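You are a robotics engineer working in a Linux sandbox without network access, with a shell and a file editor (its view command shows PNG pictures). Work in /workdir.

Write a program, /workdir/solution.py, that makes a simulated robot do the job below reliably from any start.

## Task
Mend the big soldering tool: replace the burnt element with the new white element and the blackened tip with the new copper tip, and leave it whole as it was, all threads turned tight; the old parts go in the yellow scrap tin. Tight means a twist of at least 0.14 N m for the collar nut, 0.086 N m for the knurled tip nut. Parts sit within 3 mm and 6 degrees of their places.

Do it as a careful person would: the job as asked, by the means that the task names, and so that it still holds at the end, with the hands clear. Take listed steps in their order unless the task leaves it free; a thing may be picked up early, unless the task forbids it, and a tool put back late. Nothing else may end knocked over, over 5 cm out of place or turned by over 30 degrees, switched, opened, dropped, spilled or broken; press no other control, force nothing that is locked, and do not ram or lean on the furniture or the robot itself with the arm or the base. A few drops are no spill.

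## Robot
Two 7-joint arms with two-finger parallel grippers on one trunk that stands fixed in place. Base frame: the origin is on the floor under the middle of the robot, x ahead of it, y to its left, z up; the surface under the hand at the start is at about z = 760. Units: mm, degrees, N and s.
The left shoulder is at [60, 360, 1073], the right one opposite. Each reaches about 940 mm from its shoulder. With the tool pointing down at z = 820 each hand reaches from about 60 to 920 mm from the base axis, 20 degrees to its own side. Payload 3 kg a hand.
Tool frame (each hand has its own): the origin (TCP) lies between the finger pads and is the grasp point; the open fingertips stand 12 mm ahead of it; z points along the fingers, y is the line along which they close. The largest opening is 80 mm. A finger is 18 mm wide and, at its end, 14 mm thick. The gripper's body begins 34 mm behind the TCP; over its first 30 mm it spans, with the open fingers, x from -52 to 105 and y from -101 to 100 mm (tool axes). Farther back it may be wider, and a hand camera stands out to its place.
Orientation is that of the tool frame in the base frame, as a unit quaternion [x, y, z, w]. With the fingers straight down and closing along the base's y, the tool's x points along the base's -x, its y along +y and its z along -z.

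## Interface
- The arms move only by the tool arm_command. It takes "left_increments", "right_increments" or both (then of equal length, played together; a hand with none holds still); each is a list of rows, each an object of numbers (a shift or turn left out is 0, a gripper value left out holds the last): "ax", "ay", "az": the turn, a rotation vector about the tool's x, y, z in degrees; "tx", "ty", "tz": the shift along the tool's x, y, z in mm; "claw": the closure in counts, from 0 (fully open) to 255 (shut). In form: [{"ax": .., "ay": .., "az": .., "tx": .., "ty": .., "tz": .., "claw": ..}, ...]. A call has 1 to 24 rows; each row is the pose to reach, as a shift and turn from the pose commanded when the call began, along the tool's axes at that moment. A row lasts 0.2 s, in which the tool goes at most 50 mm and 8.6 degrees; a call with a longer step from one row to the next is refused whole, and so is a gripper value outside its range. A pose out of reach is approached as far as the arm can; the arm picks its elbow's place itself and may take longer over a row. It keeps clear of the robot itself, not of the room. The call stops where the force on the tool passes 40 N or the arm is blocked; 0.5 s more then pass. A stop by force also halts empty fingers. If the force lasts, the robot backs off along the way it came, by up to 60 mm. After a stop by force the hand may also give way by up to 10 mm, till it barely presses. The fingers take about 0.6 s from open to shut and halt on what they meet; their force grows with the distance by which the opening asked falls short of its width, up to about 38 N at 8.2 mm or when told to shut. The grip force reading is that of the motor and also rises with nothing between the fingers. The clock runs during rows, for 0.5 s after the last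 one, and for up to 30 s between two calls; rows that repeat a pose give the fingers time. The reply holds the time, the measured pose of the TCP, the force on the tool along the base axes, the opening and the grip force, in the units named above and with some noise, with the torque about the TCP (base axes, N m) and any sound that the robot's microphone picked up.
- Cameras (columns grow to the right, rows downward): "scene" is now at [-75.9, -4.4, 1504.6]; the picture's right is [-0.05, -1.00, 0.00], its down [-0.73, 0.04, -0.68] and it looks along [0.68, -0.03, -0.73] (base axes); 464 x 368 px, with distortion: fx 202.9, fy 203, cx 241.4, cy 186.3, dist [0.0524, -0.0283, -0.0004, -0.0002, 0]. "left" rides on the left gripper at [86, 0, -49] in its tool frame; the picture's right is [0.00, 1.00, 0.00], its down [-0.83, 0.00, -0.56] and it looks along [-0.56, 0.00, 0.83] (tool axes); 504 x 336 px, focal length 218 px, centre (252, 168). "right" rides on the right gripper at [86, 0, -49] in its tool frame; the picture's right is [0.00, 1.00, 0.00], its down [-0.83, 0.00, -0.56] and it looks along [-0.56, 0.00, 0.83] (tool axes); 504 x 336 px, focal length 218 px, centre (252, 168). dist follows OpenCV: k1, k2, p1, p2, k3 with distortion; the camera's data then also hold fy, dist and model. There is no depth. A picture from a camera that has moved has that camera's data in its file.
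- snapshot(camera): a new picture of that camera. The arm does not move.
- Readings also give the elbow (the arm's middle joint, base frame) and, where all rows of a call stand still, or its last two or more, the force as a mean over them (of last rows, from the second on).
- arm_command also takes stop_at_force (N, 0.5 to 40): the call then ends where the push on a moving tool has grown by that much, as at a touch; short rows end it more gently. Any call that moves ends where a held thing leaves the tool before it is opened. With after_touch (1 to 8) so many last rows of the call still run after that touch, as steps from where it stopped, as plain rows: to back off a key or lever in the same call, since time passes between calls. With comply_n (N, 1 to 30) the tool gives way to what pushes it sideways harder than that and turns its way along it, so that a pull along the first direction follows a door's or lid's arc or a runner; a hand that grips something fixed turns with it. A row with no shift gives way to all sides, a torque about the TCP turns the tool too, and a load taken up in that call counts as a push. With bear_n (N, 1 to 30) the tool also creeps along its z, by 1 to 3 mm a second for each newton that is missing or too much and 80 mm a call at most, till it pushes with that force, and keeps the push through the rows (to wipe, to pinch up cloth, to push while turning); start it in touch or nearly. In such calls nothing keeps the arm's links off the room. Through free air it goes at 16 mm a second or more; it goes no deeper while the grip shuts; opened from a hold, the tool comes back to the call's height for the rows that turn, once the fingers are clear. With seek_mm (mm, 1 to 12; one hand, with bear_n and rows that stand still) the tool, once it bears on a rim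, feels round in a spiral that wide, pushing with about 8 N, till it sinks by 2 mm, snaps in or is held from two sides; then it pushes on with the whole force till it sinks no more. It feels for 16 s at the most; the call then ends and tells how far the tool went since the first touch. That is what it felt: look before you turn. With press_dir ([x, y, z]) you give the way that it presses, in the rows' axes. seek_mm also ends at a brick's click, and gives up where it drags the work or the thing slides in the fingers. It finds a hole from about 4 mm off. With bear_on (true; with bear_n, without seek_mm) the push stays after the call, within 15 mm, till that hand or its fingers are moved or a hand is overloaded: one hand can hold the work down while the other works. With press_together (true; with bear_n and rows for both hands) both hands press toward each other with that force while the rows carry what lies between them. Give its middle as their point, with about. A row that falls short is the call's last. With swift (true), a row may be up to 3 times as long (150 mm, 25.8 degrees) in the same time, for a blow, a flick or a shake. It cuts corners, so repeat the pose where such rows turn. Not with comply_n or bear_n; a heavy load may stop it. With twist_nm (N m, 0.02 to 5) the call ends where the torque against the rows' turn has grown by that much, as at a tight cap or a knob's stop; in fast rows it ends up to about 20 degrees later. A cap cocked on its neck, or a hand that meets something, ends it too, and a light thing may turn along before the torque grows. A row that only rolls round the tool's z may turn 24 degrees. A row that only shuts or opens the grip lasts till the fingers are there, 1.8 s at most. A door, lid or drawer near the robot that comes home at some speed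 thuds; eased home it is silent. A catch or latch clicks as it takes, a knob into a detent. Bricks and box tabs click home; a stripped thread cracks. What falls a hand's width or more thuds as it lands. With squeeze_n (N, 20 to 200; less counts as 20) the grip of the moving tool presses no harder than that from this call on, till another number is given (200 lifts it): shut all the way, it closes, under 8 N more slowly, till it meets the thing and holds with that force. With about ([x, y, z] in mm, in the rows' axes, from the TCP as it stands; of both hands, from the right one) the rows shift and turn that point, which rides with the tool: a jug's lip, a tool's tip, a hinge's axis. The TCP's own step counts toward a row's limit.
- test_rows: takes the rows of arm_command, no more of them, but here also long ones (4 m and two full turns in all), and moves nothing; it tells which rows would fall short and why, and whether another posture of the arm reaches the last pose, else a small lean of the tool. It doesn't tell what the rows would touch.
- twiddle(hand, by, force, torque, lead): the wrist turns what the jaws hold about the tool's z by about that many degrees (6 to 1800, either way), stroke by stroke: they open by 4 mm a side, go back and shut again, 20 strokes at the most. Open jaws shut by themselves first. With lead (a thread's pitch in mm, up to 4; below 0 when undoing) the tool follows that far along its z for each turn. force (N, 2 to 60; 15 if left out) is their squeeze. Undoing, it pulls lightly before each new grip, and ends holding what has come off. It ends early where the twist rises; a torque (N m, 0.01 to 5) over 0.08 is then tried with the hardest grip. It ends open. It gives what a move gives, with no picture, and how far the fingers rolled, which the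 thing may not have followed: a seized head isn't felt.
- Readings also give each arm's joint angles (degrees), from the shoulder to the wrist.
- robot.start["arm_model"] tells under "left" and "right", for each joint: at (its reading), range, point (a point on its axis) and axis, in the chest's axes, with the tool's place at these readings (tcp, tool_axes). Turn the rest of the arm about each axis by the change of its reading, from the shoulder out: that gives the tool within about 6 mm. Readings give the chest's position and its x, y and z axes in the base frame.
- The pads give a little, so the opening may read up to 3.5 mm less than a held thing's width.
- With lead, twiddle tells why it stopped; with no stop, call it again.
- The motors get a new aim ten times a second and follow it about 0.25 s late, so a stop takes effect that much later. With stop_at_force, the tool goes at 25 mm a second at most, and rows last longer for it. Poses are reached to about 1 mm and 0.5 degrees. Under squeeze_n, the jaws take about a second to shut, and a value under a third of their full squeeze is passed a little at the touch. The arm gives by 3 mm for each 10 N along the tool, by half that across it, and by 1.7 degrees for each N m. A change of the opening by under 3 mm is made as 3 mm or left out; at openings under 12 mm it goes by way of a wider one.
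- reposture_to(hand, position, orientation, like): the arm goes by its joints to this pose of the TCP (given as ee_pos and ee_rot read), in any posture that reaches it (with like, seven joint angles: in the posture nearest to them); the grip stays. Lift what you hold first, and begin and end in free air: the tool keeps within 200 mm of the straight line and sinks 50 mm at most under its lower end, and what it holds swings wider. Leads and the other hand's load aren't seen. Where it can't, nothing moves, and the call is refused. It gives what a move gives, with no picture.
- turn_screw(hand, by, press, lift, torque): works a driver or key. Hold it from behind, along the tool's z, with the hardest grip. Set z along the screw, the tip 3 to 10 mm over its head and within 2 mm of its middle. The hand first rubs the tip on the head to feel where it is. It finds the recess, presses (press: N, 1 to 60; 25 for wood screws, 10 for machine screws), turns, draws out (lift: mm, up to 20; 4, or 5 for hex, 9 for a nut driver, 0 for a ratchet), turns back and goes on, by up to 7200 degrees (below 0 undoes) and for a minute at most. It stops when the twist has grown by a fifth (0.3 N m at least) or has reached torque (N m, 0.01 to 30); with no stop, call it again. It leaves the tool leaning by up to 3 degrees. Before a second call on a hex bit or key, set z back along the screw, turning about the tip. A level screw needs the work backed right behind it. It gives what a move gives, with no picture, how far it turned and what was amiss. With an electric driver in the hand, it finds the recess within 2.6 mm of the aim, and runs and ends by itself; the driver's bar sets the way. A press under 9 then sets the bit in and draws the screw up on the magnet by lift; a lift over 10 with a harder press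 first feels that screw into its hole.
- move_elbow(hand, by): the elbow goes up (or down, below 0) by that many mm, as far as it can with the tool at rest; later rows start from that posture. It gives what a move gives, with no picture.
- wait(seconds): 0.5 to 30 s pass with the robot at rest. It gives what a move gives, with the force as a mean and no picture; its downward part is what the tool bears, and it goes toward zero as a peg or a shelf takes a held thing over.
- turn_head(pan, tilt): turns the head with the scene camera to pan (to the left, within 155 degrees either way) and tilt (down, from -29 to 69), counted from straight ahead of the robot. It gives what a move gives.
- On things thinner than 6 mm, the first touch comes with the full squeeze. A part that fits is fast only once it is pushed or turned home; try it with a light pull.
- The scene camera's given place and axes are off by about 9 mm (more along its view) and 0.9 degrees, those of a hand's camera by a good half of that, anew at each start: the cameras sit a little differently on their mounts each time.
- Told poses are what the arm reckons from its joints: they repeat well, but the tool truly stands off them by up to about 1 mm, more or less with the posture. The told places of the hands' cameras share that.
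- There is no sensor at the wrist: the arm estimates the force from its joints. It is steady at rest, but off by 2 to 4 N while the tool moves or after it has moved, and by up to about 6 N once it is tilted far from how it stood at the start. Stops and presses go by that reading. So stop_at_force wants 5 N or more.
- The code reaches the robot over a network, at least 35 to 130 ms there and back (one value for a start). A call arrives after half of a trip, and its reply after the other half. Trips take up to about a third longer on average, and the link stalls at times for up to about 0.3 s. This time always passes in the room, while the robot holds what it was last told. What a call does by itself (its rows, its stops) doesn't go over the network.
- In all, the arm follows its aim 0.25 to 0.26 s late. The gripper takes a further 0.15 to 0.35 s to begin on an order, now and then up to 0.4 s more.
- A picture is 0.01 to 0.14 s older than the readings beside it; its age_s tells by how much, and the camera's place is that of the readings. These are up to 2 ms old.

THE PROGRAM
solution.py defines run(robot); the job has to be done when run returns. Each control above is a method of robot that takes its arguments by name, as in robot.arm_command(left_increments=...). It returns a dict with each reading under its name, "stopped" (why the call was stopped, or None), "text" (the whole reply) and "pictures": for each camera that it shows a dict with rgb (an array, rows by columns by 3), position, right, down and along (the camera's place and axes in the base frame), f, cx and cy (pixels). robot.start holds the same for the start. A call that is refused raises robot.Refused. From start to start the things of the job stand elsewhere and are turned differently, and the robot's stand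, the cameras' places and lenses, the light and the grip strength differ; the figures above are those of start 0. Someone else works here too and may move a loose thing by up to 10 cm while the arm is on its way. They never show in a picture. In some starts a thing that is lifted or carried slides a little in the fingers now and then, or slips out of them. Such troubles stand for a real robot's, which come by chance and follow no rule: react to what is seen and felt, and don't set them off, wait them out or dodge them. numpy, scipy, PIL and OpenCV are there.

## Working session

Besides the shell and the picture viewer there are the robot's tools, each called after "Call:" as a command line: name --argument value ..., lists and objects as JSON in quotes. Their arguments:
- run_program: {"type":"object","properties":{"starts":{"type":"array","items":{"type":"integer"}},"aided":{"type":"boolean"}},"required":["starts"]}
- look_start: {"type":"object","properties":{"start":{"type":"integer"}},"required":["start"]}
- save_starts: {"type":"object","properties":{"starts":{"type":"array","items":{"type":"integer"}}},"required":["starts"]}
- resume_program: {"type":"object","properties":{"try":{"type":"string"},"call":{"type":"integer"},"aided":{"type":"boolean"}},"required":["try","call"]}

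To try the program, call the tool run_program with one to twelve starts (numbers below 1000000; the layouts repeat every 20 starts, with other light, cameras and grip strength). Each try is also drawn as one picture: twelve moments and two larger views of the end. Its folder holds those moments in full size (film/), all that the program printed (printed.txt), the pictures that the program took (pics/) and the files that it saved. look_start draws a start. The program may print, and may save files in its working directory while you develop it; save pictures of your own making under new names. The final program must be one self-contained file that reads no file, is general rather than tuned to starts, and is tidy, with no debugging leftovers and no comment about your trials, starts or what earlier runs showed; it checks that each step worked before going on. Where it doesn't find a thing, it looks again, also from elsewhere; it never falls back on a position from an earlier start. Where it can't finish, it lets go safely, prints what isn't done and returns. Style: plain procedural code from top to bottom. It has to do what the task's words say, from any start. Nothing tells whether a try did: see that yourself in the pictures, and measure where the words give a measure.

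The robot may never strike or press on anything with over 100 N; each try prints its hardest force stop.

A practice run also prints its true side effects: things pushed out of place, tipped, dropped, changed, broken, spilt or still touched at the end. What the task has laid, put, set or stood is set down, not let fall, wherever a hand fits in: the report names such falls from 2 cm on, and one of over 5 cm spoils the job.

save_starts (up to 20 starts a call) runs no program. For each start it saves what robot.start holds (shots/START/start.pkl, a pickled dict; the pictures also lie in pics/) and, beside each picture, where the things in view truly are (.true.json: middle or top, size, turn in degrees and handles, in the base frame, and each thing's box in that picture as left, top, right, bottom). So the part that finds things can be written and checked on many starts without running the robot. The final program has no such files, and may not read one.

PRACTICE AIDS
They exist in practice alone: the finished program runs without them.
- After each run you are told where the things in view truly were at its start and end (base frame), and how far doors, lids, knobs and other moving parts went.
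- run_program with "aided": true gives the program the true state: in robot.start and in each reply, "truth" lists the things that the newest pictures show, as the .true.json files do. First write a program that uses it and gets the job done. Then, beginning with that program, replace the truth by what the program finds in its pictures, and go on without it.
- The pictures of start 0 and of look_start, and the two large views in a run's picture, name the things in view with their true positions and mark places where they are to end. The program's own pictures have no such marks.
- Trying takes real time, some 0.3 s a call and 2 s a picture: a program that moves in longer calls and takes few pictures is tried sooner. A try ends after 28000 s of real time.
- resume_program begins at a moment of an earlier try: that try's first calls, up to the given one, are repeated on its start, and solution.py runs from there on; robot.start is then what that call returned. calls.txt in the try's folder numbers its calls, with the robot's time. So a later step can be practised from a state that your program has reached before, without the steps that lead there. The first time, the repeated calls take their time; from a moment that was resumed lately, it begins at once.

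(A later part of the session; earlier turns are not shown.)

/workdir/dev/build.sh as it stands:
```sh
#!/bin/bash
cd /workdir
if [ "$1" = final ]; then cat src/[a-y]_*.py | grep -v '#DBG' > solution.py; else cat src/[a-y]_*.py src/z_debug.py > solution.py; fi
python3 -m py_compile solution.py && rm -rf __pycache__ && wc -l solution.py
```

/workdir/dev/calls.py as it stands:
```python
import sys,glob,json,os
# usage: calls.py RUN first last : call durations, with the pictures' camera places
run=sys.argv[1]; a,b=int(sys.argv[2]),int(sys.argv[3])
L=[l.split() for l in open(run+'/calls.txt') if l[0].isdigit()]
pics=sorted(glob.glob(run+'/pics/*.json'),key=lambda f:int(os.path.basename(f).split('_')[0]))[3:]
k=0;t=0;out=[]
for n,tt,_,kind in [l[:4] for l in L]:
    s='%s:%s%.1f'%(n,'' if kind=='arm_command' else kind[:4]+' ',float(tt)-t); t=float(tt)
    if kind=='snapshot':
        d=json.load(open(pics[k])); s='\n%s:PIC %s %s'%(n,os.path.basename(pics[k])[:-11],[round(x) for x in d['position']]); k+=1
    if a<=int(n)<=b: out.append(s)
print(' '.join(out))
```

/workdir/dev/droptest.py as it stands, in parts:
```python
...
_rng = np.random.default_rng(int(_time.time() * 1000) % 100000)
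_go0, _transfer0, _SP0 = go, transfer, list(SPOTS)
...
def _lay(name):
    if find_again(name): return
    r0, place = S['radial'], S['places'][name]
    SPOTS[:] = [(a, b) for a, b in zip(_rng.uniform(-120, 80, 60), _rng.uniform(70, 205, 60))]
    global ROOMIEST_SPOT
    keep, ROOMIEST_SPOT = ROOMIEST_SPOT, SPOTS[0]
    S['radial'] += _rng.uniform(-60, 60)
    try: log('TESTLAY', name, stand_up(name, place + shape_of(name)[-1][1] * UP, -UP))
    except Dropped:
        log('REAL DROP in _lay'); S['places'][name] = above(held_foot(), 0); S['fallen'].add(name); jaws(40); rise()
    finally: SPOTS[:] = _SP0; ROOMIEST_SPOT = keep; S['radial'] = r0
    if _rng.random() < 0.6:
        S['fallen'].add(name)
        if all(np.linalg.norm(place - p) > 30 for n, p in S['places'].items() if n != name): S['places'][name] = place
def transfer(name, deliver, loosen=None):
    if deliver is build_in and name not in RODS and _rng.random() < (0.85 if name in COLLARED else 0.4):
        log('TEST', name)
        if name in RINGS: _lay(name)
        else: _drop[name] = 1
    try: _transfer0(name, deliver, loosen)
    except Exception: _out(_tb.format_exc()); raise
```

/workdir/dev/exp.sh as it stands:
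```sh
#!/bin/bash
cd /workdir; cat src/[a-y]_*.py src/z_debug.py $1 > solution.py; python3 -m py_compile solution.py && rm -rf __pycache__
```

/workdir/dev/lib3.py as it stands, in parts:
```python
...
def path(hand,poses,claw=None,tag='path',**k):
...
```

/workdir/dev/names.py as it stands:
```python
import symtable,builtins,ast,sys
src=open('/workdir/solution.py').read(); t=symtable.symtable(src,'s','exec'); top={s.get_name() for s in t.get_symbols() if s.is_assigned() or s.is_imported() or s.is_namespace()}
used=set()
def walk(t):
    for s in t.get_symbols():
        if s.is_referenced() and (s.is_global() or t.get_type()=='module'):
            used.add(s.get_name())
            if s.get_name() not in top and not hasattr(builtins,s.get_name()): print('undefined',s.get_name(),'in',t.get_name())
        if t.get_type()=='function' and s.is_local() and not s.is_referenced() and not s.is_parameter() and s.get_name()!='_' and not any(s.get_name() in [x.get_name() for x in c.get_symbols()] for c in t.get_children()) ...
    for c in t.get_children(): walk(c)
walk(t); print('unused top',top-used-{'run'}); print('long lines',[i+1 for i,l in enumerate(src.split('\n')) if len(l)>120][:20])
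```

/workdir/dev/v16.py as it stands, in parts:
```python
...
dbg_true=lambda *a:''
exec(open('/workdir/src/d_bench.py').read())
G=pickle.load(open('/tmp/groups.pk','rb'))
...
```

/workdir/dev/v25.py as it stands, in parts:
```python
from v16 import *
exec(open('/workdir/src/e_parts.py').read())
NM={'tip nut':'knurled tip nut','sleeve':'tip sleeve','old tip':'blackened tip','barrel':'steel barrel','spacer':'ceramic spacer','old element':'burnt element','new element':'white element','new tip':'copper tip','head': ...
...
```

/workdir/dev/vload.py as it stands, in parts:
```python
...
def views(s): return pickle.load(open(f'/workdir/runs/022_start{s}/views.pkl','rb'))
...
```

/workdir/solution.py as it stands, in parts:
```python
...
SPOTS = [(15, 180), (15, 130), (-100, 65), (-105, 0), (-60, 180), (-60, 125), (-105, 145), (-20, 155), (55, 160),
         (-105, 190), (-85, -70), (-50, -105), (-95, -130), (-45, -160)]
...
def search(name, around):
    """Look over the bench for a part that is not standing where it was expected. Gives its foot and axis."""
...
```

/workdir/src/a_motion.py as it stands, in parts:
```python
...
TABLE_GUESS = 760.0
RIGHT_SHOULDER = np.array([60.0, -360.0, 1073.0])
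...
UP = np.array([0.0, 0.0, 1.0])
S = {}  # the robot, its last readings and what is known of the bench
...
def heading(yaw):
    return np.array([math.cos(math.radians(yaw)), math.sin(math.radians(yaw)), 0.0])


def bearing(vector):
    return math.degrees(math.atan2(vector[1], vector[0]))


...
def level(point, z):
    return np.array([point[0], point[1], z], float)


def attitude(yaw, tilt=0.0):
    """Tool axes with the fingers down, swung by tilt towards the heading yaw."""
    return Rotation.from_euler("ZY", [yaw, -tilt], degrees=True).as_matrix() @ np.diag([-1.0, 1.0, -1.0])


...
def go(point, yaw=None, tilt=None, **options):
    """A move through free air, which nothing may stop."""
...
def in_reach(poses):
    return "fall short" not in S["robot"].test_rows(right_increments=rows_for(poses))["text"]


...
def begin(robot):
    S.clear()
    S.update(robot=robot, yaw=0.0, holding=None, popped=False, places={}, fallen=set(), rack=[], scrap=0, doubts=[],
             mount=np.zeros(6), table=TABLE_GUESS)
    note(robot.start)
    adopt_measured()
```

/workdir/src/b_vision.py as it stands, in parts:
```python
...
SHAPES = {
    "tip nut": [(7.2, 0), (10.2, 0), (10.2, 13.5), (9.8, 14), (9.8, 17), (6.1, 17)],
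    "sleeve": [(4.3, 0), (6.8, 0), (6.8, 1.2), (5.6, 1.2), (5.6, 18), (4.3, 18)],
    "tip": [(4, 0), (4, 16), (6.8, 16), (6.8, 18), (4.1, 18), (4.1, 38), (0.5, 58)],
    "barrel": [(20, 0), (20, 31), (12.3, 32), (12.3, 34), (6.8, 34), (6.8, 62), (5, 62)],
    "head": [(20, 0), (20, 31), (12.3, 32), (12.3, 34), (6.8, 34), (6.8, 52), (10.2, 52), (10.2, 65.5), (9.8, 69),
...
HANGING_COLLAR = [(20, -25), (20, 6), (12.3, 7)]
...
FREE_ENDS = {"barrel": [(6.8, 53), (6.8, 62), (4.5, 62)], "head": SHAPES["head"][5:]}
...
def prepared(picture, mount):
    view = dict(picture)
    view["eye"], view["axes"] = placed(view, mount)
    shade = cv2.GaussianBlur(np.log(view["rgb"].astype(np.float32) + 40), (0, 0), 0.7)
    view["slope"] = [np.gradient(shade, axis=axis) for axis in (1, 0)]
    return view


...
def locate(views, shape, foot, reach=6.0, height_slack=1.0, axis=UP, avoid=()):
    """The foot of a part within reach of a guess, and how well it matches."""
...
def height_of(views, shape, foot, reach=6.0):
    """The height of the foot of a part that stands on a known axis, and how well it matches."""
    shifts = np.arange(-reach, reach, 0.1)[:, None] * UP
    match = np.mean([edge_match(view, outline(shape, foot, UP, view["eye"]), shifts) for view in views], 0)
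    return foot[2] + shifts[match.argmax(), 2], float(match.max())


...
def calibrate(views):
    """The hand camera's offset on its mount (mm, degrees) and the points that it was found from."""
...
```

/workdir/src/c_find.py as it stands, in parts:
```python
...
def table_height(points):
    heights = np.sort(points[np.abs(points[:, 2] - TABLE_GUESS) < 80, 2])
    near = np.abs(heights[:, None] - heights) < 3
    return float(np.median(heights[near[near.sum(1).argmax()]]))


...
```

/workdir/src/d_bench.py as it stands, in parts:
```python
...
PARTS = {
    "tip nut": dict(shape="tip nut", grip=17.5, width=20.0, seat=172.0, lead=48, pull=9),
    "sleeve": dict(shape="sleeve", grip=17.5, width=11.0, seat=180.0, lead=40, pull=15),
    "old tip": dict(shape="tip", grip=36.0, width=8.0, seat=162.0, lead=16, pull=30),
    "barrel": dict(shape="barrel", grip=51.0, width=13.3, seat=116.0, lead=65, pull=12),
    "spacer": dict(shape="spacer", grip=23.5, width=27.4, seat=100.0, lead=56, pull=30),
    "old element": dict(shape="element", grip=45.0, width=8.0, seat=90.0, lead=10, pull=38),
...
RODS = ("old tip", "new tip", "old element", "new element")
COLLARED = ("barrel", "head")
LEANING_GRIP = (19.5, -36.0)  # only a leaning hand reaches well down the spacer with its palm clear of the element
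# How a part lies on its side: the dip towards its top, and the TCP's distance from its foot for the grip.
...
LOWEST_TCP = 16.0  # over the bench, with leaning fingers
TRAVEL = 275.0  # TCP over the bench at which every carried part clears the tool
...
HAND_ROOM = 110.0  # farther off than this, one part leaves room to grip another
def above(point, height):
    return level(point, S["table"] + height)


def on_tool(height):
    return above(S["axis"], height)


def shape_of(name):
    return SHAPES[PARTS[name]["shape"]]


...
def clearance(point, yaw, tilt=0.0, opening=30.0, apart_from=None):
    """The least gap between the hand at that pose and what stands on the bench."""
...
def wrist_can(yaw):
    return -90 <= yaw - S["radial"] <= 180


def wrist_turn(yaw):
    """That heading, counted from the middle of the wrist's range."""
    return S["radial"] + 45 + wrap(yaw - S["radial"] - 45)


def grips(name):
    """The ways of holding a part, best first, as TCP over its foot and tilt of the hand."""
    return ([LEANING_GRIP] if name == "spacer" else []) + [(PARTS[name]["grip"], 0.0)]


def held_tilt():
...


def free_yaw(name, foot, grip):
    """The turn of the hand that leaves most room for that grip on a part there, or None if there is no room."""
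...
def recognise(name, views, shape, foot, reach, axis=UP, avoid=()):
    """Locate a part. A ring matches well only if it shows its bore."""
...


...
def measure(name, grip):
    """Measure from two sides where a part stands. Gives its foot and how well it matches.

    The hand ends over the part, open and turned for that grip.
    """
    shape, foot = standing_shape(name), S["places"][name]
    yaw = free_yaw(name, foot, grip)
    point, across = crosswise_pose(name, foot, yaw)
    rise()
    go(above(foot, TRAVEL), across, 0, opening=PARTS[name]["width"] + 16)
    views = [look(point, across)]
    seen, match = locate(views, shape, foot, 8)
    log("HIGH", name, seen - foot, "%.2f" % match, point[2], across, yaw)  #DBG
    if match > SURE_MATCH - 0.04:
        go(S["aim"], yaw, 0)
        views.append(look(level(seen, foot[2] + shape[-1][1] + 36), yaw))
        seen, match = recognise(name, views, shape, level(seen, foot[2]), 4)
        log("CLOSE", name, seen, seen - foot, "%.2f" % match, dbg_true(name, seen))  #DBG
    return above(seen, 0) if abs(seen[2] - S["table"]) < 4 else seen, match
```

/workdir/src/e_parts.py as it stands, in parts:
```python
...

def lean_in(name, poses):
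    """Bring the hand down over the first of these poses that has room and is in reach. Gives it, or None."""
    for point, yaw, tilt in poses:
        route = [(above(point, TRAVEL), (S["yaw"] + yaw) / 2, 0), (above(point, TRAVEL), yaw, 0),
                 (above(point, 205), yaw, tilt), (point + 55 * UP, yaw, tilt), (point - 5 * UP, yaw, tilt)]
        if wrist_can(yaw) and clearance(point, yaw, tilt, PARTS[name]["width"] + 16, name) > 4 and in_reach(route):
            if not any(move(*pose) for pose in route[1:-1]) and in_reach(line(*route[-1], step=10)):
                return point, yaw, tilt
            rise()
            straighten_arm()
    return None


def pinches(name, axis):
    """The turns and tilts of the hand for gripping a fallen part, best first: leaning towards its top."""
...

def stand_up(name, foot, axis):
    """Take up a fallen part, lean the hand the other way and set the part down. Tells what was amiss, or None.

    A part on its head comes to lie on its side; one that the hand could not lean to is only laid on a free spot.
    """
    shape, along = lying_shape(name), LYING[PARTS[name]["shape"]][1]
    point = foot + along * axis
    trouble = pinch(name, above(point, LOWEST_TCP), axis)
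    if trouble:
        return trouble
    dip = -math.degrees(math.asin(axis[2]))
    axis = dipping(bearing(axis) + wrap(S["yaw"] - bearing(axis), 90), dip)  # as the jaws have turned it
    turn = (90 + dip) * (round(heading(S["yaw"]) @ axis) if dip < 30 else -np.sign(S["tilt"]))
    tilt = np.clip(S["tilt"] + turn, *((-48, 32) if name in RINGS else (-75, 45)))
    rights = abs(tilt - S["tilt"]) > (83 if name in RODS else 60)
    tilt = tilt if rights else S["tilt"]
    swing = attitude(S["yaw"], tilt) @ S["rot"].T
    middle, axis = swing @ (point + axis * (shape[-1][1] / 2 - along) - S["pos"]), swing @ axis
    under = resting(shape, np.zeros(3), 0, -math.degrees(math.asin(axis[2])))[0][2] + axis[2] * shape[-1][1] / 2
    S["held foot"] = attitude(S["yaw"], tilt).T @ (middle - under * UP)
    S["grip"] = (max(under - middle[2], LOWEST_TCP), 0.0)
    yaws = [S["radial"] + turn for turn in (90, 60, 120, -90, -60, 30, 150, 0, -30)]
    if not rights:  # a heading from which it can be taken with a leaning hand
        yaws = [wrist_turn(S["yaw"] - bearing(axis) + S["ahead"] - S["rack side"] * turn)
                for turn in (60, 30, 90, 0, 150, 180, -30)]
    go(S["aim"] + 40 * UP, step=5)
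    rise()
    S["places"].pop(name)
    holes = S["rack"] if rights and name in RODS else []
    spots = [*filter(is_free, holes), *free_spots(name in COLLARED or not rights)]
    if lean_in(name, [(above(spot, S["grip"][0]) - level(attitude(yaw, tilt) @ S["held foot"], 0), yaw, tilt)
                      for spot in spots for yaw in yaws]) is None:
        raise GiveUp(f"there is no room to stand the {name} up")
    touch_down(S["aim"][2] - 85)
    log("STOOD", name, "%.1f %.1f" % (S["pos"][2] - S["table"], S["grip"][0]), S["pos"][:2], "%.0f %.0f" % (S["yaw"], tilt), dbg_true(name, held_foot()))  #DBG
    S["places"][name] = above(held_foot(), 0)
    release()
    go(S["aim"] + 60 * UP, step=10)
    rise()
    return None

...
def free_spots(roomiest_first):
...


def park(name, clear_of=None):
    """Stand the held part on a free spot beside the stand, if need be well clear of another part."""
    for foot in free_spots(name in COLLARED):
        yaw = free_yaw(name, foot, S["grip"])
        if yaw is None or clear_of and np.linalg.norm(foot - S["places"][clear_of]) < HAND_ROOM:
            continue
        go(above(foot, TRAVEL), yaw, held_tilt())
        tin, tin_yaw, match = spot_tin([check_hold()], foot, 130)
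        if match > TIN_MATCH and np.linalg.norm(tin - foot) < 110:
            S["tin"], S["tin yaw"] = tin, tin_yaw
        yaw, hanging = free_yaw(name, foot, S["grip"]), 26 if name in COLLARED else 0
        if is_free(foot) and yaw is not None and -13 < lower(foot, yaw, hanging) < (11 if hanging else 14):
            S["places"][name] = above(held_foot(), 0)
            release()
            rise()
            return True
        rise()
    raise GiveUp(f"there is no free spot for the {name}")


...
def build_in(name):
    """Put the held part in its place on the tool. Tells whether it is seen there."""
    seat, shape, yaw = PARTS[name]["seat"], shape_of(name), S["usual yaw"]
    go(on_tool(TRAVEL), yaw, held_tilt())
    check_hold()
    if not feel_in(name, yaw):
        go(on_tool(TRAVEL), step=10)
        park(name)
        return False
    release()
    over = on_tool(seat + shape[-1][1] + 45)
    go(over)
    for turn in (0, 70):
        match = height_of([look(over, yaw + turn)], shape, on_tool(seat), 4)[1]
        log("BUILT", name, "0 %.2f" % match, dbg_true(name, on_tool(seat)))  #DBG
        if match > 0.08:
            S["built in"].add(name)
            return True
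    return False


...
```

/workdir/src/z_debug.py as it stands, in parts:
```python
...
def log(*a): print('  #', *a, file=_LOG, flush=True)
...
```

```bash
cd /workdir; cat > dev/v28.py <<'E'
import sys,glob,pickle,os,json
for f in sorted(glob.glob('/workdir/src/[a-y]_*.py')): exec('\n'.join(l for l in open(f).read().split('\n') if '#DBG' not in l))
np.set_printoptions(precision=1,suppress=True)
from multiprocessing import Pool
def load(p): return prepared(dict(p,rgb=cv2.imdecode(p['png'],1)),p['S']['mount'])
SH={'barrel':[(6.8,40),(6.8,62),(4.8,62)],'head':SHAPES['head'][5:]}
def one(run):
    f=open(run+'/views.pk','rb'); P=[];o=[]
    while 1:
        try: p=pickle.load(f)
        except EOFError: break
        if 'measure' in p['who']: P.append(p)
    for a,b in zip(P,P[1:]):
        if not 0<b['n']-a['n']<5: continue
        t=b['truth'].get('steel barrel')
        for name in COLLARED:
            if not t or name not in b['S']['places'] or t['tilt']>10: continue
            c=np.r_[t['centre'][:2],t['foot_top_z'][0]]
            eye=np.array(b['position']); tcp=eye+np.array(b['down'])*(0.83*86-0.56*49)+np.array(b['along'])*(0.56*86+0.83*49)
            if np.linalg.norm((tcp-c)[:2])>10 or c[2]>770: continue
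            V=[load(a),load(b)]
            s,m=locate(V,SHAPES[name],level(tcp,b['S']['table']),4)
            e,k=locate(V,SH[name],s,7,0.5)
            e2,k2=locate(V,FREE_ENDS[name],s,7,0.5)
            o.append((os.path.basename(run),name,(s-c)[:2],m,(e-c)[:2],k,(e2-c)[:2],k2))
    return o
if __name__=='__main__':
    R=sum(Pool(8).map(one,sorted(glob.glob('/workdir/runs/04[345]_*')+glob.glob('/workdir/runs/05[012]_*'))),[])
    n=np.linalg.norm
    for name in COLLARED:
        r=[x for x in R if x[1]==name]
        print(name,len(r),*['%s mean %.2f max %.2f minmatch %.2f;'%(t,np.mean([n(x[i]) for x in r]),max(n(x[i]) for x in r),min(x[i+1] for x in r)) for t,i in (('whole',2),('shaft',4),('end',6))])
    for x in R:
        if max(n(x[2]),n(x[4]),n(x[6]))>2: print(x[0],x[1],x[2],'%.2f'%x[3],x[4],'%.2f'%x[5],x[6],'%.2f'%x[7])
E
time python3 dev/v28.py 2>&1 | tail -30
```

```text
barrel 31 whole mean 2.18 max 6.06 minmatch 0.28; shaft mean 1.08 max 1.77 minmatch 0.32; end mean 1.06 max 1.72 minmatch 0.38;
head 13 whole mean 1.14 max 1.67 minmatch 0.29; shaft mean 1.09 max 1.69 minmatch 0.38; end mean 1.09 max 1.69 minmatch 0.38;
050_start202 barrel [ 1.7 -3.6] 0.31 [-1.1 -0.1] 0.32 [-0.9 -0.2] 0.38
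051_start220 barrel [ 2.3 -4.5] 0.29 [ 0.6 -0.3] 0.39 [ 0.4 -0.4] 0.43
051_start221 barrel [ 4.1 -2.5] 0.29 [1.3 1.2] 0.40 [1.4 1. ] 0.45
051_start222 barrel [ 2.5 -2.4] 0.33 [-0.5  1.7] 0.38 [-0.4  1.4] 0.44
051_start223 barrel [ 1.1 -3.3] 0.30 [-0.7  0.5] 0.41 [-0.6  0.4] 0.44
051_start225 barrel [ 2.5 -5.5] 0.28 [-0.4 -1.4] 0.37 [-0.5 -1.6] 0.43
051_start231 barrel [ 0.4 -5.1] 0.30 [-1.4 -0.3] 0.41 [-1.5 -0.4] 0.47
052_start240 barrel [ 2.1 -3.7] 0.29 [0.6 0.9] 0.38 [0.7 0.8] 0.43
052_start242 barrel [ 2.8 -2.8] 0.34 [-0.1  0.9] 0.40 [-0.2  0.6] 0.46
052_start251 barrel [ 2.6 -5.2] 0.29 [ 1.2 -0.1] 0.41 [ 1.  -0.5] 0.45
real	0m4.119s
user	0m6.304s
sys	0m0.990s
```

```bash
cd /workdir; cat > dev/fin.py <<'E'
# helpers for runs of the final build (no log): pictures with the recomputed mount
import sys,glob,pickle,os,json
for f in sorted(glob.glob('/workdir/src/[a-y]_*.py')): exec('\n'.join(l for l in open(f).read().split('\n') if '#DBG' not in l))
np.set_printoptions(precision=1,suppress=True)
def raw(run,n):
    b=f'/workdir/runs/{run}/pics/%03d_right'%n; d=json.load(open(b+'.json')); d['rgb']=cv2.imread(b+'.png')[...,::-1].copy(); return d
def numbers(run): return sorted(int(os.path.basename(f).split('_')[0]) for f in glob.glob(f'/workdir/runs/{run}/pics/*_right.png'))[1:]
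def mount_of(run): return calibrate([prepared(raw(run,n),np.zeros(6)) for n in numbers(run)[:10]])
def tcp_of(v): return np.array(v['position'])+np.array(v['down'])*(0.83*86-0.56*49)+np.array(v['along'])*(0.56*86+0.83*49)
E
cat > dev/v29.py <<'E'
from fin import *
run='053_start262'; m,pts=mount_of(run); table=table_height(pts); print(m,table)
V=[prepared(raw(run,n),m) for n in (466,469)]; t=tcp_of(V[1]); print(t)
s,k=locate(V,SHAPES['barrel'],level(t,table),4); e,k2=locate(V,FREE_ENDS['barrel'],s,7,.5); print(s,k,e,k2)
v=prepared(raw(run,482),m); t=tcp_of(v); print(t)
for sh in (HANGING_COLLAR+SHAPES['barrel'][3:],FREE_ENDS['barrel'],HANGING_COLLAR): f,k=locate([v],sh,t-51*UP,6,3); print(f-t,k)
V=[prepared(raw(run,n),m) for n in numbers(run)[10:13]]; print(locate(V,SHAPES['tool'],np.array([450,-50,851.]),3))
E
cd dev; python3 v29.py; cd ..; python3 dev/calls.py runs/053_start262 225 275 | cut -c1-400
```

```text
[-2.5 -2.8  3.9  0.1  0.3  0. ] 759.373335441008
[ 398.1 -211.4  858. ]
[ 398.1 -210.4  759. ] 0.4760614335536957 [ 398.6 -211.   759. ] 0.40755829215049744
[ 447.   -52.  1035.3]
[  0.7   0.9 -51. ] 0.4029044210910797
[  0.6   0.7 -50.9] 0.31287682056427
[  2.    1.8 -53.7] 0.3836994767189026
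(array([448.7, -50.6, 850.8]), 0.3674354553222656)
225:1.7 226:3.2 227:1.2 228:3.2 229:1.7 230:3.2 231:1.1 232:3.2 233:1.6 234:3.2 235:1.1 236:3.2 237:1.7 238:3.2 239:1.2 240:3.2 241:1.7 242:3.2 243:1.0 244:3.3 245:1.7 246:3.2 247:1.5 248:1.3 249:1.3 250:1.0 251:1.4 252:2.8 253:1.4 254:4.7 255:1.8 256:repo 1.3 257:2.6 258:1.7 259:2.0 260:0.8 261:0.9 262:0.8 263:1.6 264:1.2 265:1.8 266:2.2 267:2.2 
268:PIC 310 [378, -100, 1014] 269:1.2 270:1.6 271:1.2 
272:PIC 314 [327, -260, 1084] 273:1.0 274:1.6 275:0.8
```

```bash
cd /workdir; grep -nE "# HELD (barrel|head) down (8|9|1[0-9])\." runs/0[345]*/log.txt | cut -c1-150; for x in $(grep -nE "# HELD (barrel|head) down (8|9|1[0-9])\." runs/0[45]*/log.txt | cut -d: -f1,2 | head -2); do f=${x%:*}; n=${x#*:}; echo "== $f"; sed -n "$((n-7)),$((n+12))p" $f | sed -E 's/ er [^ ]+//; s/ J [^ ]+//' | cut -c1-170; done
```

```text
runs/041_start113/log.txt:1144:  # HELD head down 8.5 [ 0.9  0.  73.3] true-est [-1.8  1.1  0.1] tilt 0
runs/051_start231/log.txt:417:  # HELD barrel down 14.8 [ 0.   0.  58.4] true-est [-1.4  0.2 -0.2] tilt 0
== runs/041_start113/log.txt
722 lower<feel_in<build_in p 565.3,-71.3,1003.5 y-10 t0 e -0.5,0.2,-0.5 F 1.8,-1.4,0.9 M 0.22,0.37,0 w 20.2 g 26.9 stop_at_force=6
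      T barrel:566,-70,929-993/-101/2 shield:566,-69,932-964/-83/2 copper:566,-71,976-1034/63/2 sleeve:566,-71,994-1012/-99/2 collar:566,-69,904-937/160/2 knurled:566,-71
723 lower<feel_in<build_in p 565.5,-71.6,979 y-10 t0 e -0.3,-0.1,-0.1 F 0.8,-2.8,1.3 M 0.44,0.18,-0.13 w 20.2 g 26.9 stop_at_force=6
      T barrel:566,-71,905-968/-101/1 shield:566,-70,907-940/-83/1 copper:566,-71,951-1010/63/1 sleeve:566,-71,969-988/-99/1 collar:566,-70,880-913/160/1 knurled:566,-71,
724 lower<feel_in<build_in p 565.2,-71.4,958.4 y-10 t0 e -0.6,0.1,0 F 1.2,0,0 M 0.21,0.18,-0.21 w 20.0 g 27.2 stop_at_force=6
     | stopped in row 18 (right hand): the force on the tool changed by as much as was asked; the commanded pose now 
      T spacer:566,-71,860-876/148/0 barrel:566,-71,885-947/-101/0 shield:565,-72,887-919/-73/0 copper:565,-71,931-989/63/0 sleeve:566,-71,949-967/-99/0 collar:566,-71,86
  # HELD head down 8.5 [ 0.9  0.  73.3] true-est [-1.8  1.1  0.1] tilt 0
  # CAUGHT head 8.5
725 feel_in<build_in<transfer p 565,-71.4,963.3 y-10 t0 e -0.8,0.1,-0.1 F 0.2,-1.1,-1.2 M 0.22,0.12,-0.22 w 20.0 g 26.9
      T barrel:566,-71,890-952/-101/0 shield:565,-72,892-924/-73/0 copper:565,-71,936-994/63/0 sleeve:566,-71,954-972/-99/0 collar:566,-71,865-896/168/0 knurled:566,-71,9
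726 settle<feel_in<build_in p 565.8,-71.2,963.9 y-10 t0 e -1,0.4,0.5 F -1,-0.6,-0.2 M 0.26,0.12,-0.19 w 20.0 g 27.1
      T shield:566,-71,892-924/-73/0 copper:566,-71,936-994/63/0 collar:566,-70,865-897/168/0
727 settle<feel_in<build_in p 566.7,-72.1,963.6 y-10 t0 e -0.1,-0.5,0.2 F -0.4,-1.2,0.1 M 0.35,0.15,-0.12 w 20.0 g 27.2
      T spacer:565,-71,860-876/148/0 barrel:566,-71,889-952/-100/2 shield:565,-71,891-924/-73/2 copper:567,-72,935-994/64/2 sleeve:568,-72,953-972/-99/2 collar:565,-70,86
728 settle<feel_in<build_in p 566.7,-72.1,963.6 y-10 t0 e -0.1,-0.5,0.2 F -0.6,-1.6,0.5 M 0.35,0.13,-0.13 w 20.0 g 26.9
729 settle<feel_in<build_in p 567.5,-70.8,962.9 y-10 t0 e 0.7,0.8,-0.5 F 0.2,-2.3,0.6 M 0.33,0.28,-0.14 w 20.0 g 27.2
      T barrel:567,-71,889-952/-100/2 shield:565,-71,890-924/-73/2 copper:568,-70,935-993/64/2 sleeve:568,-71,953-971/-99/2 collar:565,-70,863-896/168/2 knurled:568,-71,9
730 feel_in<build_in<transfer p 566.7,-71,951.1 y-10 t0 e -0.1,0.6,0 F -1.7,-1.6,2.5 M 0.3,0.02,-0.11 w 20.0 g 26.8 stop_at_force=5
     | stopped in row 16 (right hand): the force on the tool changed by as much as was asked; the commanded pose now 
== runs/051_start231/log.txt
270 settle<lower<park p 379.5,-253.3,859.7 y-10 t0 e -0.2,0.9,0.3 F 0.4,0.4,-0.2 M -0.1,-0.07,0.09 w 12.5 g 29.1
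      T barrel:381,-254,801-863/-121/0 shield:381,-253,803-835/-116/0 collar:381,-253,776-808/125/0
271 lower<park<transfer p 379.7,-253.8,835.2 y-10 t0 e 0,0.4,0.5 F 0.5,0.3,0.6 M -0.13,-0.03,0.26 w 12.5 g 28.8 stop_at_force=6
      T barrel:381,-254,777-839/-121/0 shield:381,-254,779-811/-116/0 collar:381,-253,760-791/125/0
272 lower<park<transfer p 379.7,-253.7,834.2 y-10 t0 e 0,0.5,0 F 0,0.5,1.5 M -0.16,-0.04,0.17 w 12.5 g 29.6 stop_at_force=6
     | stopped in row 3 (right hand): the force on the tool changed by as much as was asked; the commanded pose now l
      T barrel:381,-254,776-838/-121/0 shield:381,-253,778-810/-116/0
  # HELD barrel down 14.8 [ 0.   0.  58.4] true-est [-1.4  0.2 -0.2] tilt 0
273 rise<park<transfer p 379.5,-253.3,1035.8 y-10 t0 e -0.2,0.9,-0.2 F -0.2,-0.2,-1.1 M -0.2,0,-0.04 w 12.5 g 28.4
      T barrel:381,-254,977-1039/-121/0 shield:382,-254,979-1011/-116/0 collar:382,-254,952-984/126/0
274 park<transfer<transfer p 412.1,-150.8,1035 y-10 t0 e 0.3,1,-1 F -0.2,-1.6,0 M 0.06,-0.15,0.25 w 12.5 g 28.9
      T barrel:414,-152,977-1039/-121/0 shield:415,-151,979-1011/-116/0 collar:415,-151,952-983/126/0
275 look<check_hold<park p 412.2,-151.1,1036.3 y-10 t0 e 0.4,0.7,0.3 F 0.4,-1.8,0.1 M 0.06,-0.15,0.09 w 12.5 g 29.3
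      T barrel:414,-152,978-1040/-121/0 shield:415,-151,980-1012/-116/0 collar:415,-151,953-984/126/0
276 snap right look<check_hold<park
      T spacer:381,-253,760-776/-122/0
  # HOLD barrel -0.6 0.37
  # HELD barrel look [ 0.   0.  58.4] true-est [-2.2 -0.4 -0.1] tilt 0
277 lower<park<transfer p 412.2,-151.1,1036.3 y-10 t0 e 0.4,0.7,0.3 F 0.2,-1.8,0 M 0.07,-0.17,0.08 w 12.5 g 29.3
278 lower<park<transfer p 411.2,-151.2,871.4 y-10 t0 e -0.6,0.6,0 F -0.2,0.1,0.2 M -0.1,0,0.11 w 12.5 g 28.6
```

```bash
cd /workdir; cat > dev/v30.py <<'E'
from fin import *
from multiprocessing import Pool
def load(p): return prepared(dict(p,rgb=cv2.imdecode(p['png'],1)),p['S']['mount'])
NM={'tip nut':'knurled tip nut','sleeve':'tip sleeve','barrel':'steel barrel','spacer':'ceramic spacer','new element':'white element','new tip':'copper tip','head':'steel barrel'}
def score(v,name):
    sh=FREE_ENDS.get(name,shape_of(name)); seat=PARTS[name]['seat']
    a=height_of([v],shape_of(name),on_tool(seat),4)[1]; b=height_of([v],sh,on_tool(seat),4)[1]
    h,c=height_of([v],sh,on_tool(seat+12),7); e=locate([v],sh,on_tool(seat+45+sh[-1][1]-PARTS[name]['grip']),10)[1]
    return a,b,c,e
def one(run):
    f=open(run+'/views.pk','rb'); o=[]
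    B={}; n=None
    for l in open(run+'/log.txt'):
        if ' snap right look<build_in' in l: n=int(l.split()[0])
        if l.startswith('  # BUILT'): B[n]=re.match(r'  # BUILT (\D+) 0 ',l)[1]
    while 1:
        try: p=pickle.load(f)
        except EOFError: break
        if p['n'] in B:
            S.clear(); S.update(p['S']); name=B[p['n']]; t=p['truth'][NM[name]]
            o.append((name,os.path.basename(run),t['foot_top_z'][0]-760-PARTS[name]['seat'],*score(load(p),name)))
    return o
if __name__=='__main__':
    R=sum(Pool(8).map(one,sorted(glob.glob('/workdir/runs/04[12345]_*')+glob.glob('/workdir/runs/05[012]_*'))),[])
    np.set_printoptions(precision=2)
    for name in NM:
        r=np.array([x[2:] for x in R if x[0]==name])
        print(name,len(r),'dz',r[:,0].min(),r[:,0].max(),'whole',np.percentile(r[:,1],[0,5,50]),'end',np.percentile(r[:,2],[0,5,50]),'end-high',np.percentile(r[:,2]-r[:,3],[0,5,50]),'end-hand',np.percentile(r[:,2]-r[:,4],[0,5,50]))
    run='053_start262'; m,pts=mount_of(run); S.update(table=759.5,axis=np.array([448.7,-50.6,850]))
    for n in (496,499): print(np.array(score(prepared(raw(run,n),m),'barrel')))
E
cd dev; time python3 v30.py
```

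```text
tip nut 46 dz 0.0 1.0 whole [0.15 0.18 0.26] end [0.15 0.18 0.26] end-high [0.04 0.05 0.1 ] end-hand [0.05 0.09 0.16]
sleeve 48 dz 0.0 1.0 whole [0.11 0.15 0.21] end [0.11 0.15 0.21] end-high [0.03 0.07 0.13] end-hand [-0.04 -0.02  0.06]
barrel 49 dz 0.0 1.0 whole [0.19 0.22 0.33] end [0.22 0.28 0.38] end-high [0.1  0.12 0.25] end-hand [0.13 0.16 0.25]
spacer 55 dz 0.0 0.0 whole [0.11 0.16 0.23] end [0.11 0.16 0.23] end-high [0.1  0.1  0.15] end-hand [-0.01  0.06  0.13]
new element 57 dz 0.0 0.0 whole [0.14 0.15 0.2 ] end [0.14 0.15 0.2 ] end-high [-0.01 -0.    0.02] end-hand [0.03 0.05 0.1 ]
new tip 49 dz 1.0 2.0 whole [0.22 0.26 0.34] end [0.22 0.26 0.34] end-high [0.03 0.06 0.11] end-hand [0.1  0.14 0.22]
head 43 dz 0.0 0.0 whole [0.19 0.25 0.34] end [0.3  0.33 0.37] end-high [0.11 0.12 0.15] end-hand [0.22 0.23 0.28]
[0.05 0.05 0.11 0.17]
[0.09 0.01 0.04 0.19]
real	0m10.546s
user	0m17.548s
sys	0m2.132s
```

```bash
cd /workdir; python3 - <<'E'
def sub(p,old,new):
    p='/workdir/src/'+p; s=open(p).read(); assert s.count(old)==1,(p,old,s.count(old)); open(p,'w').write(s.replace(old,new))
sub('d_bench.py','shape="barrel", grip=51.0','shape="barrel", grip=57.0')
sub('d_bench.py','shape="spacer", grip=23.5','shape="spacer", grip=17.0')
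sub('d_bench.py','''LEANING_GRIP = (19.5, -36.0)  # only a leaning hand reaches well down the spacer with its palm clear of the element''',
 '''LEANING_GRIP = (19.5, -36.0)  # on the tool, only a leaning hand holds the spacer with its palm clear of the element''')
sub('d_bench.py','''        seen, match = recognise(name, views, shape, level(seen, foot[2]), 4)
''','''        seen, match = recognise(name, views, shape, level(seen, foot[2]), 4)
        if name in COLLARED:  # the barrel need not stand in the middle of the collar
            seen = locate(views, FREE_ENDS[name], seen, 7, 0.5)[0]
''')
sub('a_motion.py','''    S.update(robot=robot, yaw=0.0, holding=None, popped=False, places={}, fallen=set(), rack=[], scrap=0, doubts=[],
             mount=np.zeros(6), table=TABLE_GUESS)''','''    S.update(robot=robot, yaw=0.0, holding=None, popped=False, places={}, fallen=set(), awkward=[], rack=[], scrap=0,
             doubts=[], mount=np.zeros(6), table=TABLE_GUESS)''')
sub('e_parts.py','''def lean_in(name, poses):''','''def room_for(name, point, yaw, tilt, gap):
    return wrist_can(yaw) and clearance(point, yaw, tilt, PARTS[name]["width"] + 16, name) > gap


def lean_in(name, poses):''')
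sub('e_parts.py','''        if wrist_can(yaw) and clearance(point, yaw, tilt, PARTS[name]["width"] + 16, name) > 4 and in_reach(route):''',
'''        if room_for(name, point, yaw, tilt, 4) and in_reach(route):''')
sub('e_parts.py','''def stand_up(name, foot, axis):
    """Take up''','''def landings(name, axis, tilt):
    """Poses for setting down a part that was picked up fallen, best first; axis is how it will then point.

    A part that stays lying goes where the hand will have most ways to take it up, and not where that has failed.
    """
    upright = axis[2] > 0.5
    holes = S["rack"] if upright and name in RODS else []
    poses = []
    for spot in [*filter(is_free, holes), *free_spots(name in COLLARED)]:
        if upright or all(math.dist(spot[:2], place[:2]) > 20 for place in S["awkward"]):
            for yaw in S["radial"] + np.array([90, 60, 120, -90, -60, 30, 150, 0, -30]):
                laid = Rotation.from_euler("z", yaw - S["yaw"], degrees=True).apply(axis)
                ways = [] if upright else pinches(name, laid)[:12]
                room = sum(room_for(name, above(spot, LOWEST_TCP), *way, 10) for way in ways)
                point = above(spot, S["grip"][0]) - level(attitude(yaw, tilt) @ S["held foot"], 0)
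                poses.append((-room, (point, yaw, tilt)))
    return [pose for _, pose in sorted(poses, key=itemgetter(0))]


def stand_up(name, foot, axis):
    """Take up''')
sub('e_parts.py','''    rights = abs(tilt - S["tilt"]) > (83 if name in RODS else 60)
    tilt = tilt if rights else S["tilt"]
''','''    if abs(tilt - S["tilt"]) < (83 if name in RODS else 60):
        tilt = S["tilt"]
        S["awkward"].append(point)
''')
sub('e_parts.py','''    yaws = [S["radial"] + turn for turn in (90, 60, 120, -90, -60, 30, 150, 0, -30)]
    if not rights:  # a heading from which it can be taken with a leaning hand
        yaws = [wrist_turn(S["yaw"] - bearing(axis) + S["ahead"] - S["rack side"] * turn)
                for turn in (60, 30, 90, 0, 150, 180, -30)]
''','')
sub('e_parts.py','''    holes = S["rack"] if rights and name in RODS else []
    spots = [*filter(is_free, holes), *free_spots(name in COLLARED or not rights)]
    if lean_in(name, [(above(spot, S["grip"][0]) - level(attitude(yaw, tilt) @ S["held foot"], 0), yaw, tilt)
                      for spot in spots for yaw in yaws]) is None:
''','''    if lean_in(name, landings(name, axis, tilt)) is None:
''')
sub('e_parts.py','''        yaw = free_yaw(name, foot, S["grip"])
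        if yaw is None or clear_of and np.linalg.norm(foot - S["places"][clear_of]) < HAND_ROOM:
            continue
''','''        yaw = free_yaw(name, foot, S["grip"])
        cramped = yaw is None or free_yaw(name, foot, grips(name)[0]) is None
        if cramped or clear_of and np.linalg.norm(foot - S["places"][clear_of]) < HAND_ROOM:
            continue
''')
sub('e_parts.py','''    seat, shape, yaw = PARTS[name]["seat"], shape_of(name), S["usual yaw"]
    go(on_tool(TRAVEL), yaw, held_tilt())
''','''    seat, shape, yaw = PARTS[name]["seat"], FREE_ENDS.get(name, shape_of(name)), S["usual yaw"]
    if S["grip"] != grips(name)[0]:  # it must be gripped anew where there is more room
        park(name)
        return False
    go(on_tool(TRAVEL), yaw, held_tilt())
''')
sub('e_parts.py','''        if match > 0.08:
            S["built in"].add(name)''','''        if match > (0.15 if name in COLLARED else 0.08):
            S["built in"].add(name)''')
E
python3 dev/names.py | grep -v "unused local"; sed -n '/^def stand_up/,/^def find_again/p' src/e_parts.py
cat > dev/v31.py <<'E'
from fin import *
import time
# state of 053_start265 when the spacer lay
S.update(table=760.,axis=np.array([530,-35,851.]),ahead=-45.,leaflet=110.,lean=.73,radial=bearing(np.array([530,-35,0])-RIGHT_SHOULDER),tin=np.array([523,73,760.]),awkward=[],holding=None)
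S['tin yaw']=6;S['rack side']=1;S['usual yaw']=-10;S['built in']={'new element'}
S['places']={'barrel':np.array([382,-113,760.]),'sleeve':np.array([450,-137,760.]),'tip nut':np.array([415,-173,760.]),'new tip':np.array([651,42,760.])}
e=np.array([622,14,760.]);S['rack']=[e+k*(S['places']['new tip']-e) for k in range(4)]
S['held foot']=np.zeros(3);S['grip']=(16,0)
def uv(p): d=p-S['axis']; return '%.0f,%.0f'%(d@heading(-45),-d@heading(45))
for tilt,sign in ((-48,1),(-48,-1),(0,1),(0,-1),(32,1),(32,-1)):
    S['yaw']=0; t=time.time(); P=landings('spacer',sign*heading(0),tilt); o=[]
    for p in P:
        if room_for('spacer',*p,4): o.append('%s y%.0f n%d'%(uv(p[0]),p[1],sum(room_for('spacer',p[0],*w,10) for w in pinches('spacer',sign*heading(p[1]))[:12])))
    print(tilt,sign,'%.1fs'%(time.time()-t),len(o),o[:5])
print([ (uv(f),free_yaw('spacer',f,LEANING_GRIP),free_yaw('spacer',f,(17,0))) for f in free_spots(False)])
E
cd dev; python3 v31.py
```

```text
unused top {'_time'}
long lines [510, 816, 866, 972, 1016, 1388, 1434, 1541, 1550, 1557, 1561, 1565, 1572, 1573, 1575, 1580]
def stand_up(name, foot, axis):
    """Take up a fallen part, lean the hand the other way and set the part down. Tells what was amiss, or None.

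    A part on its head comes to lie on its side; one that the hand could not lean to is only laid on a free spot.
    """
    shape, along = lying_shape(name), LYING[PARTS[name]["shape"]][1]
    point = foot + along * axis
    trouble = pinch(name, above(point, LOWEST_TCP), axis)
    if trouble:
        return trouble
    dip = -math.degrees(math.asin(axis[2]))
    axis = dipping(bearing(axis) + wrap(S["yaw"] - bearing(axis), 90), dip)  # as the jaws have turned it
    turn = (90 + dip) * (round(heading(S["yaw"]) @ axis) if dip < 30 else -np.sign(S["tilt"]))
    tilt = np.clip(S["tilt"] + turn, *((-48, 32) if name in RINGS else (-75, 45)))
    if abs(tilt - S["tilt"]) < (83 if name in RODS else 60):
        tilt = S["tilt"]
        S["awkward"].append(point)
    swing = attitude(S["yaw"], tilt) @ S["rot"].T
    middle, axis = swing @ (point + axis * (shape[-1][1] / 2 - along) - S["pos"]), swing @ axis
    under = resting(shape, np.zeros(3), 0, -math.degrees(math.asin(axis[2])))[0][2] + axis[2] * shape[-1][1] / 2
    S["held foot"] = attitude(S["yaw"], tilt).T @ (middle - under * UP)
    S["grip"] = (max(under - middle[2], LOWEST_TCP), 0.0)
    go(S["aim"] + 40 * UP, step=5)
    rise()
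    S["places"].pop(name)
    if lean_in(name, landings(name, axis, tilt)) is None:
        raise GiveUp(f"there is no room to stand the {name} up")
    touch_down(S["aim"][2] - 85)
    log("STOOD", name, "%.1f %.1f" % (S["pos"][2] - S["table"], S["grip"][0]), S["pos"][:2], "%.0f %.0f" % (S["yaw"], tilt), dbg_true(name, held_foot()))  #DBG
    S["places"][name] = above(held_foot(), 0)
    release()
    go(S["aim"] + 60 * UP, step=10)
    rise()
    return None


def find_again(name):
-48 1 0.2s 7 ['-105,190 y155 n9', '-105,145 y125 n8', '-105,190 y185 n8', '-105,190 y125 n5', '-105,145 y95 n4']
-48 -1 0.2s 7 ['-105,145 y125 n0', '-105,145 y95 n0', '-105,145 y155 n0', '-105,190 y125 n0', '-105,190 y95 n0']
0 1 0.2s 3 ['-100,65 y125 n4', '-100,65 y-55 n0', '-100,65 y35 n0']
0 -1 0.2s 3 ['-100,65 y-55 n4', '-100,65 y35 n1', '-100,65 y125 n0']
32 1 0.2s 7 ['-100,65 y-55 n0', '-105,145 y-55 n0', '-105,145 y-25 n0', '-105,190 y-55 n0', '-105,190 y-25 n0']
32 -1 0.2s 7 ['-105,190 y-25 n9', '-105,145 y-55 n8', '-105,190 y5 n8', '-105,190 y-55 n5', '-100,65 y-55 n4']
[('-100,65', np.int64(110), np.int64(20)), ('-105,145', np.int64(95), None), ('55,160', np.int64(125), np.int64(-10)), ('-105,190', np.int64(125), None), ('-45,-160', np.int64(35), np.int64(-10))]
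```

```bash
cd /workdir; python3 - <<'E'
def sub(p,old,new):
    s=open(p).read(); assert s.count(old)==1,(p,old,s.count(old)); open(p,'w').write(s.replace(old,new))
sub('src/e_parts.py','''                ways = [] if upright else pinches(name, laid)[:12]
                room = sum(room_for(name, above(spot, LOWEST_TCP), *way, 10) for way in ways)
''','''                ways = [] if upright else pinches(name, laid)[:40]
                room = sum(0.8 ** k * room_for(name, above(spot, LOWEST_TCP), *way, 10) for k, way in enumerate(ways))
''')
s=open('dev/droptest.py').read()
s=s.replace('''    try: log('TESTLAY', name, stand_up(name, place + shape_of(name)[-1][1] * UP, -UP))
''','''    global landings
    _l0 = landings
    def landings(*a):
        p = _l0(*a); return [p[i] for i in _rng.permutation(len(p))]
    try:
        log('TESTLAY', name, stand_up(name, place + shape_of(name)[-1][1] * UP, -UP))
        if _rng.random() < 0.5:
            f, a = search(name, S['places'][name])
            if abs(a[2]) < 0.5: log('TESTFLIP', name, stand_up(name, f + a * shape_of(name)[-1][1], -a))
''').replace("finally: SPOTS[:] = _SP0;","finally: landings = _l0; S['awkward'].clear(); SPOTS[:] = _SP0;")
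s=s.replace("(0.85 if name in COLLARED else 0.4)","(0.3 if name in COLLARED else 0.8 if name == 'spacer' else 0.5)")
s=s.replace('''    try: _transfer0(name''','''    if deliver is build_in and name == 'spacer' and _rng.random() < 0.6: _once['v'] = 1
    try: _transfer0(name''')
s+='''
_once, _rg0 = {}, roomy_grips
def roomy_grips(name):
    g = _rg0(name)
    if name == 'spacer' and name not in S['fallen'] and len(g) > 1 and _once.pop('v', 0):
        log('TEST vertical'); return g[1:]
    return g
'''
open('dev/droptest2.py','w').write(s)
E
(cd dev; python3 v31.py | cut -c1-150); dev/build.sh final; awk 'length>120{print FILENAME":"FNR": "length}' solution.py; cp -r src old/src_055; dev/exp.sh dev/droptest2.py
```

```text
-48 1 0.5s 7 ['-105,190 y155 n9', '-105,190 y185 n8', '-105,145 y125 n8', '-105,190 y125 n5', '-105,145 y155 n4']
-48 -1 0.5s 7 ['-105,145 y125 n0', '-105,145 y95 n0', '-105,145 y155 n0', '-105,190 y125 n0', '-105,190 y95 n0']
0 1 0.5s 3 ['-100,65 y125 n4', '-100,65 y35 n0', '-100,65 y-55 n0']
0 -1 0.5s 3 ['-100,65 y-55 n4', '-100,65 y35 n1', '-100,65 y125 n0']
32 1 0.5s 7 ['-100,65 y-55 n0', '-105,145 y-55 n0', '-105,145 y-25 n0', '-105,190 y-55 n0', '-105,190 y-25 n0']
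32 -1 0.5s 7 ['-105,190 y-25 n9', '-105,190 y5 n8', '-105,145 y-55 n8', '-105,190 y-55 n5', '-105,145 y-25 n4']
[('-100,65', np.int64(110), np.int64(20)), ('-105,145', np.int64(95), None), ('55,160', np.int64(125), np.int64(-10)), ('-105,190', np.int64(125), Non
1523 solution.py
```

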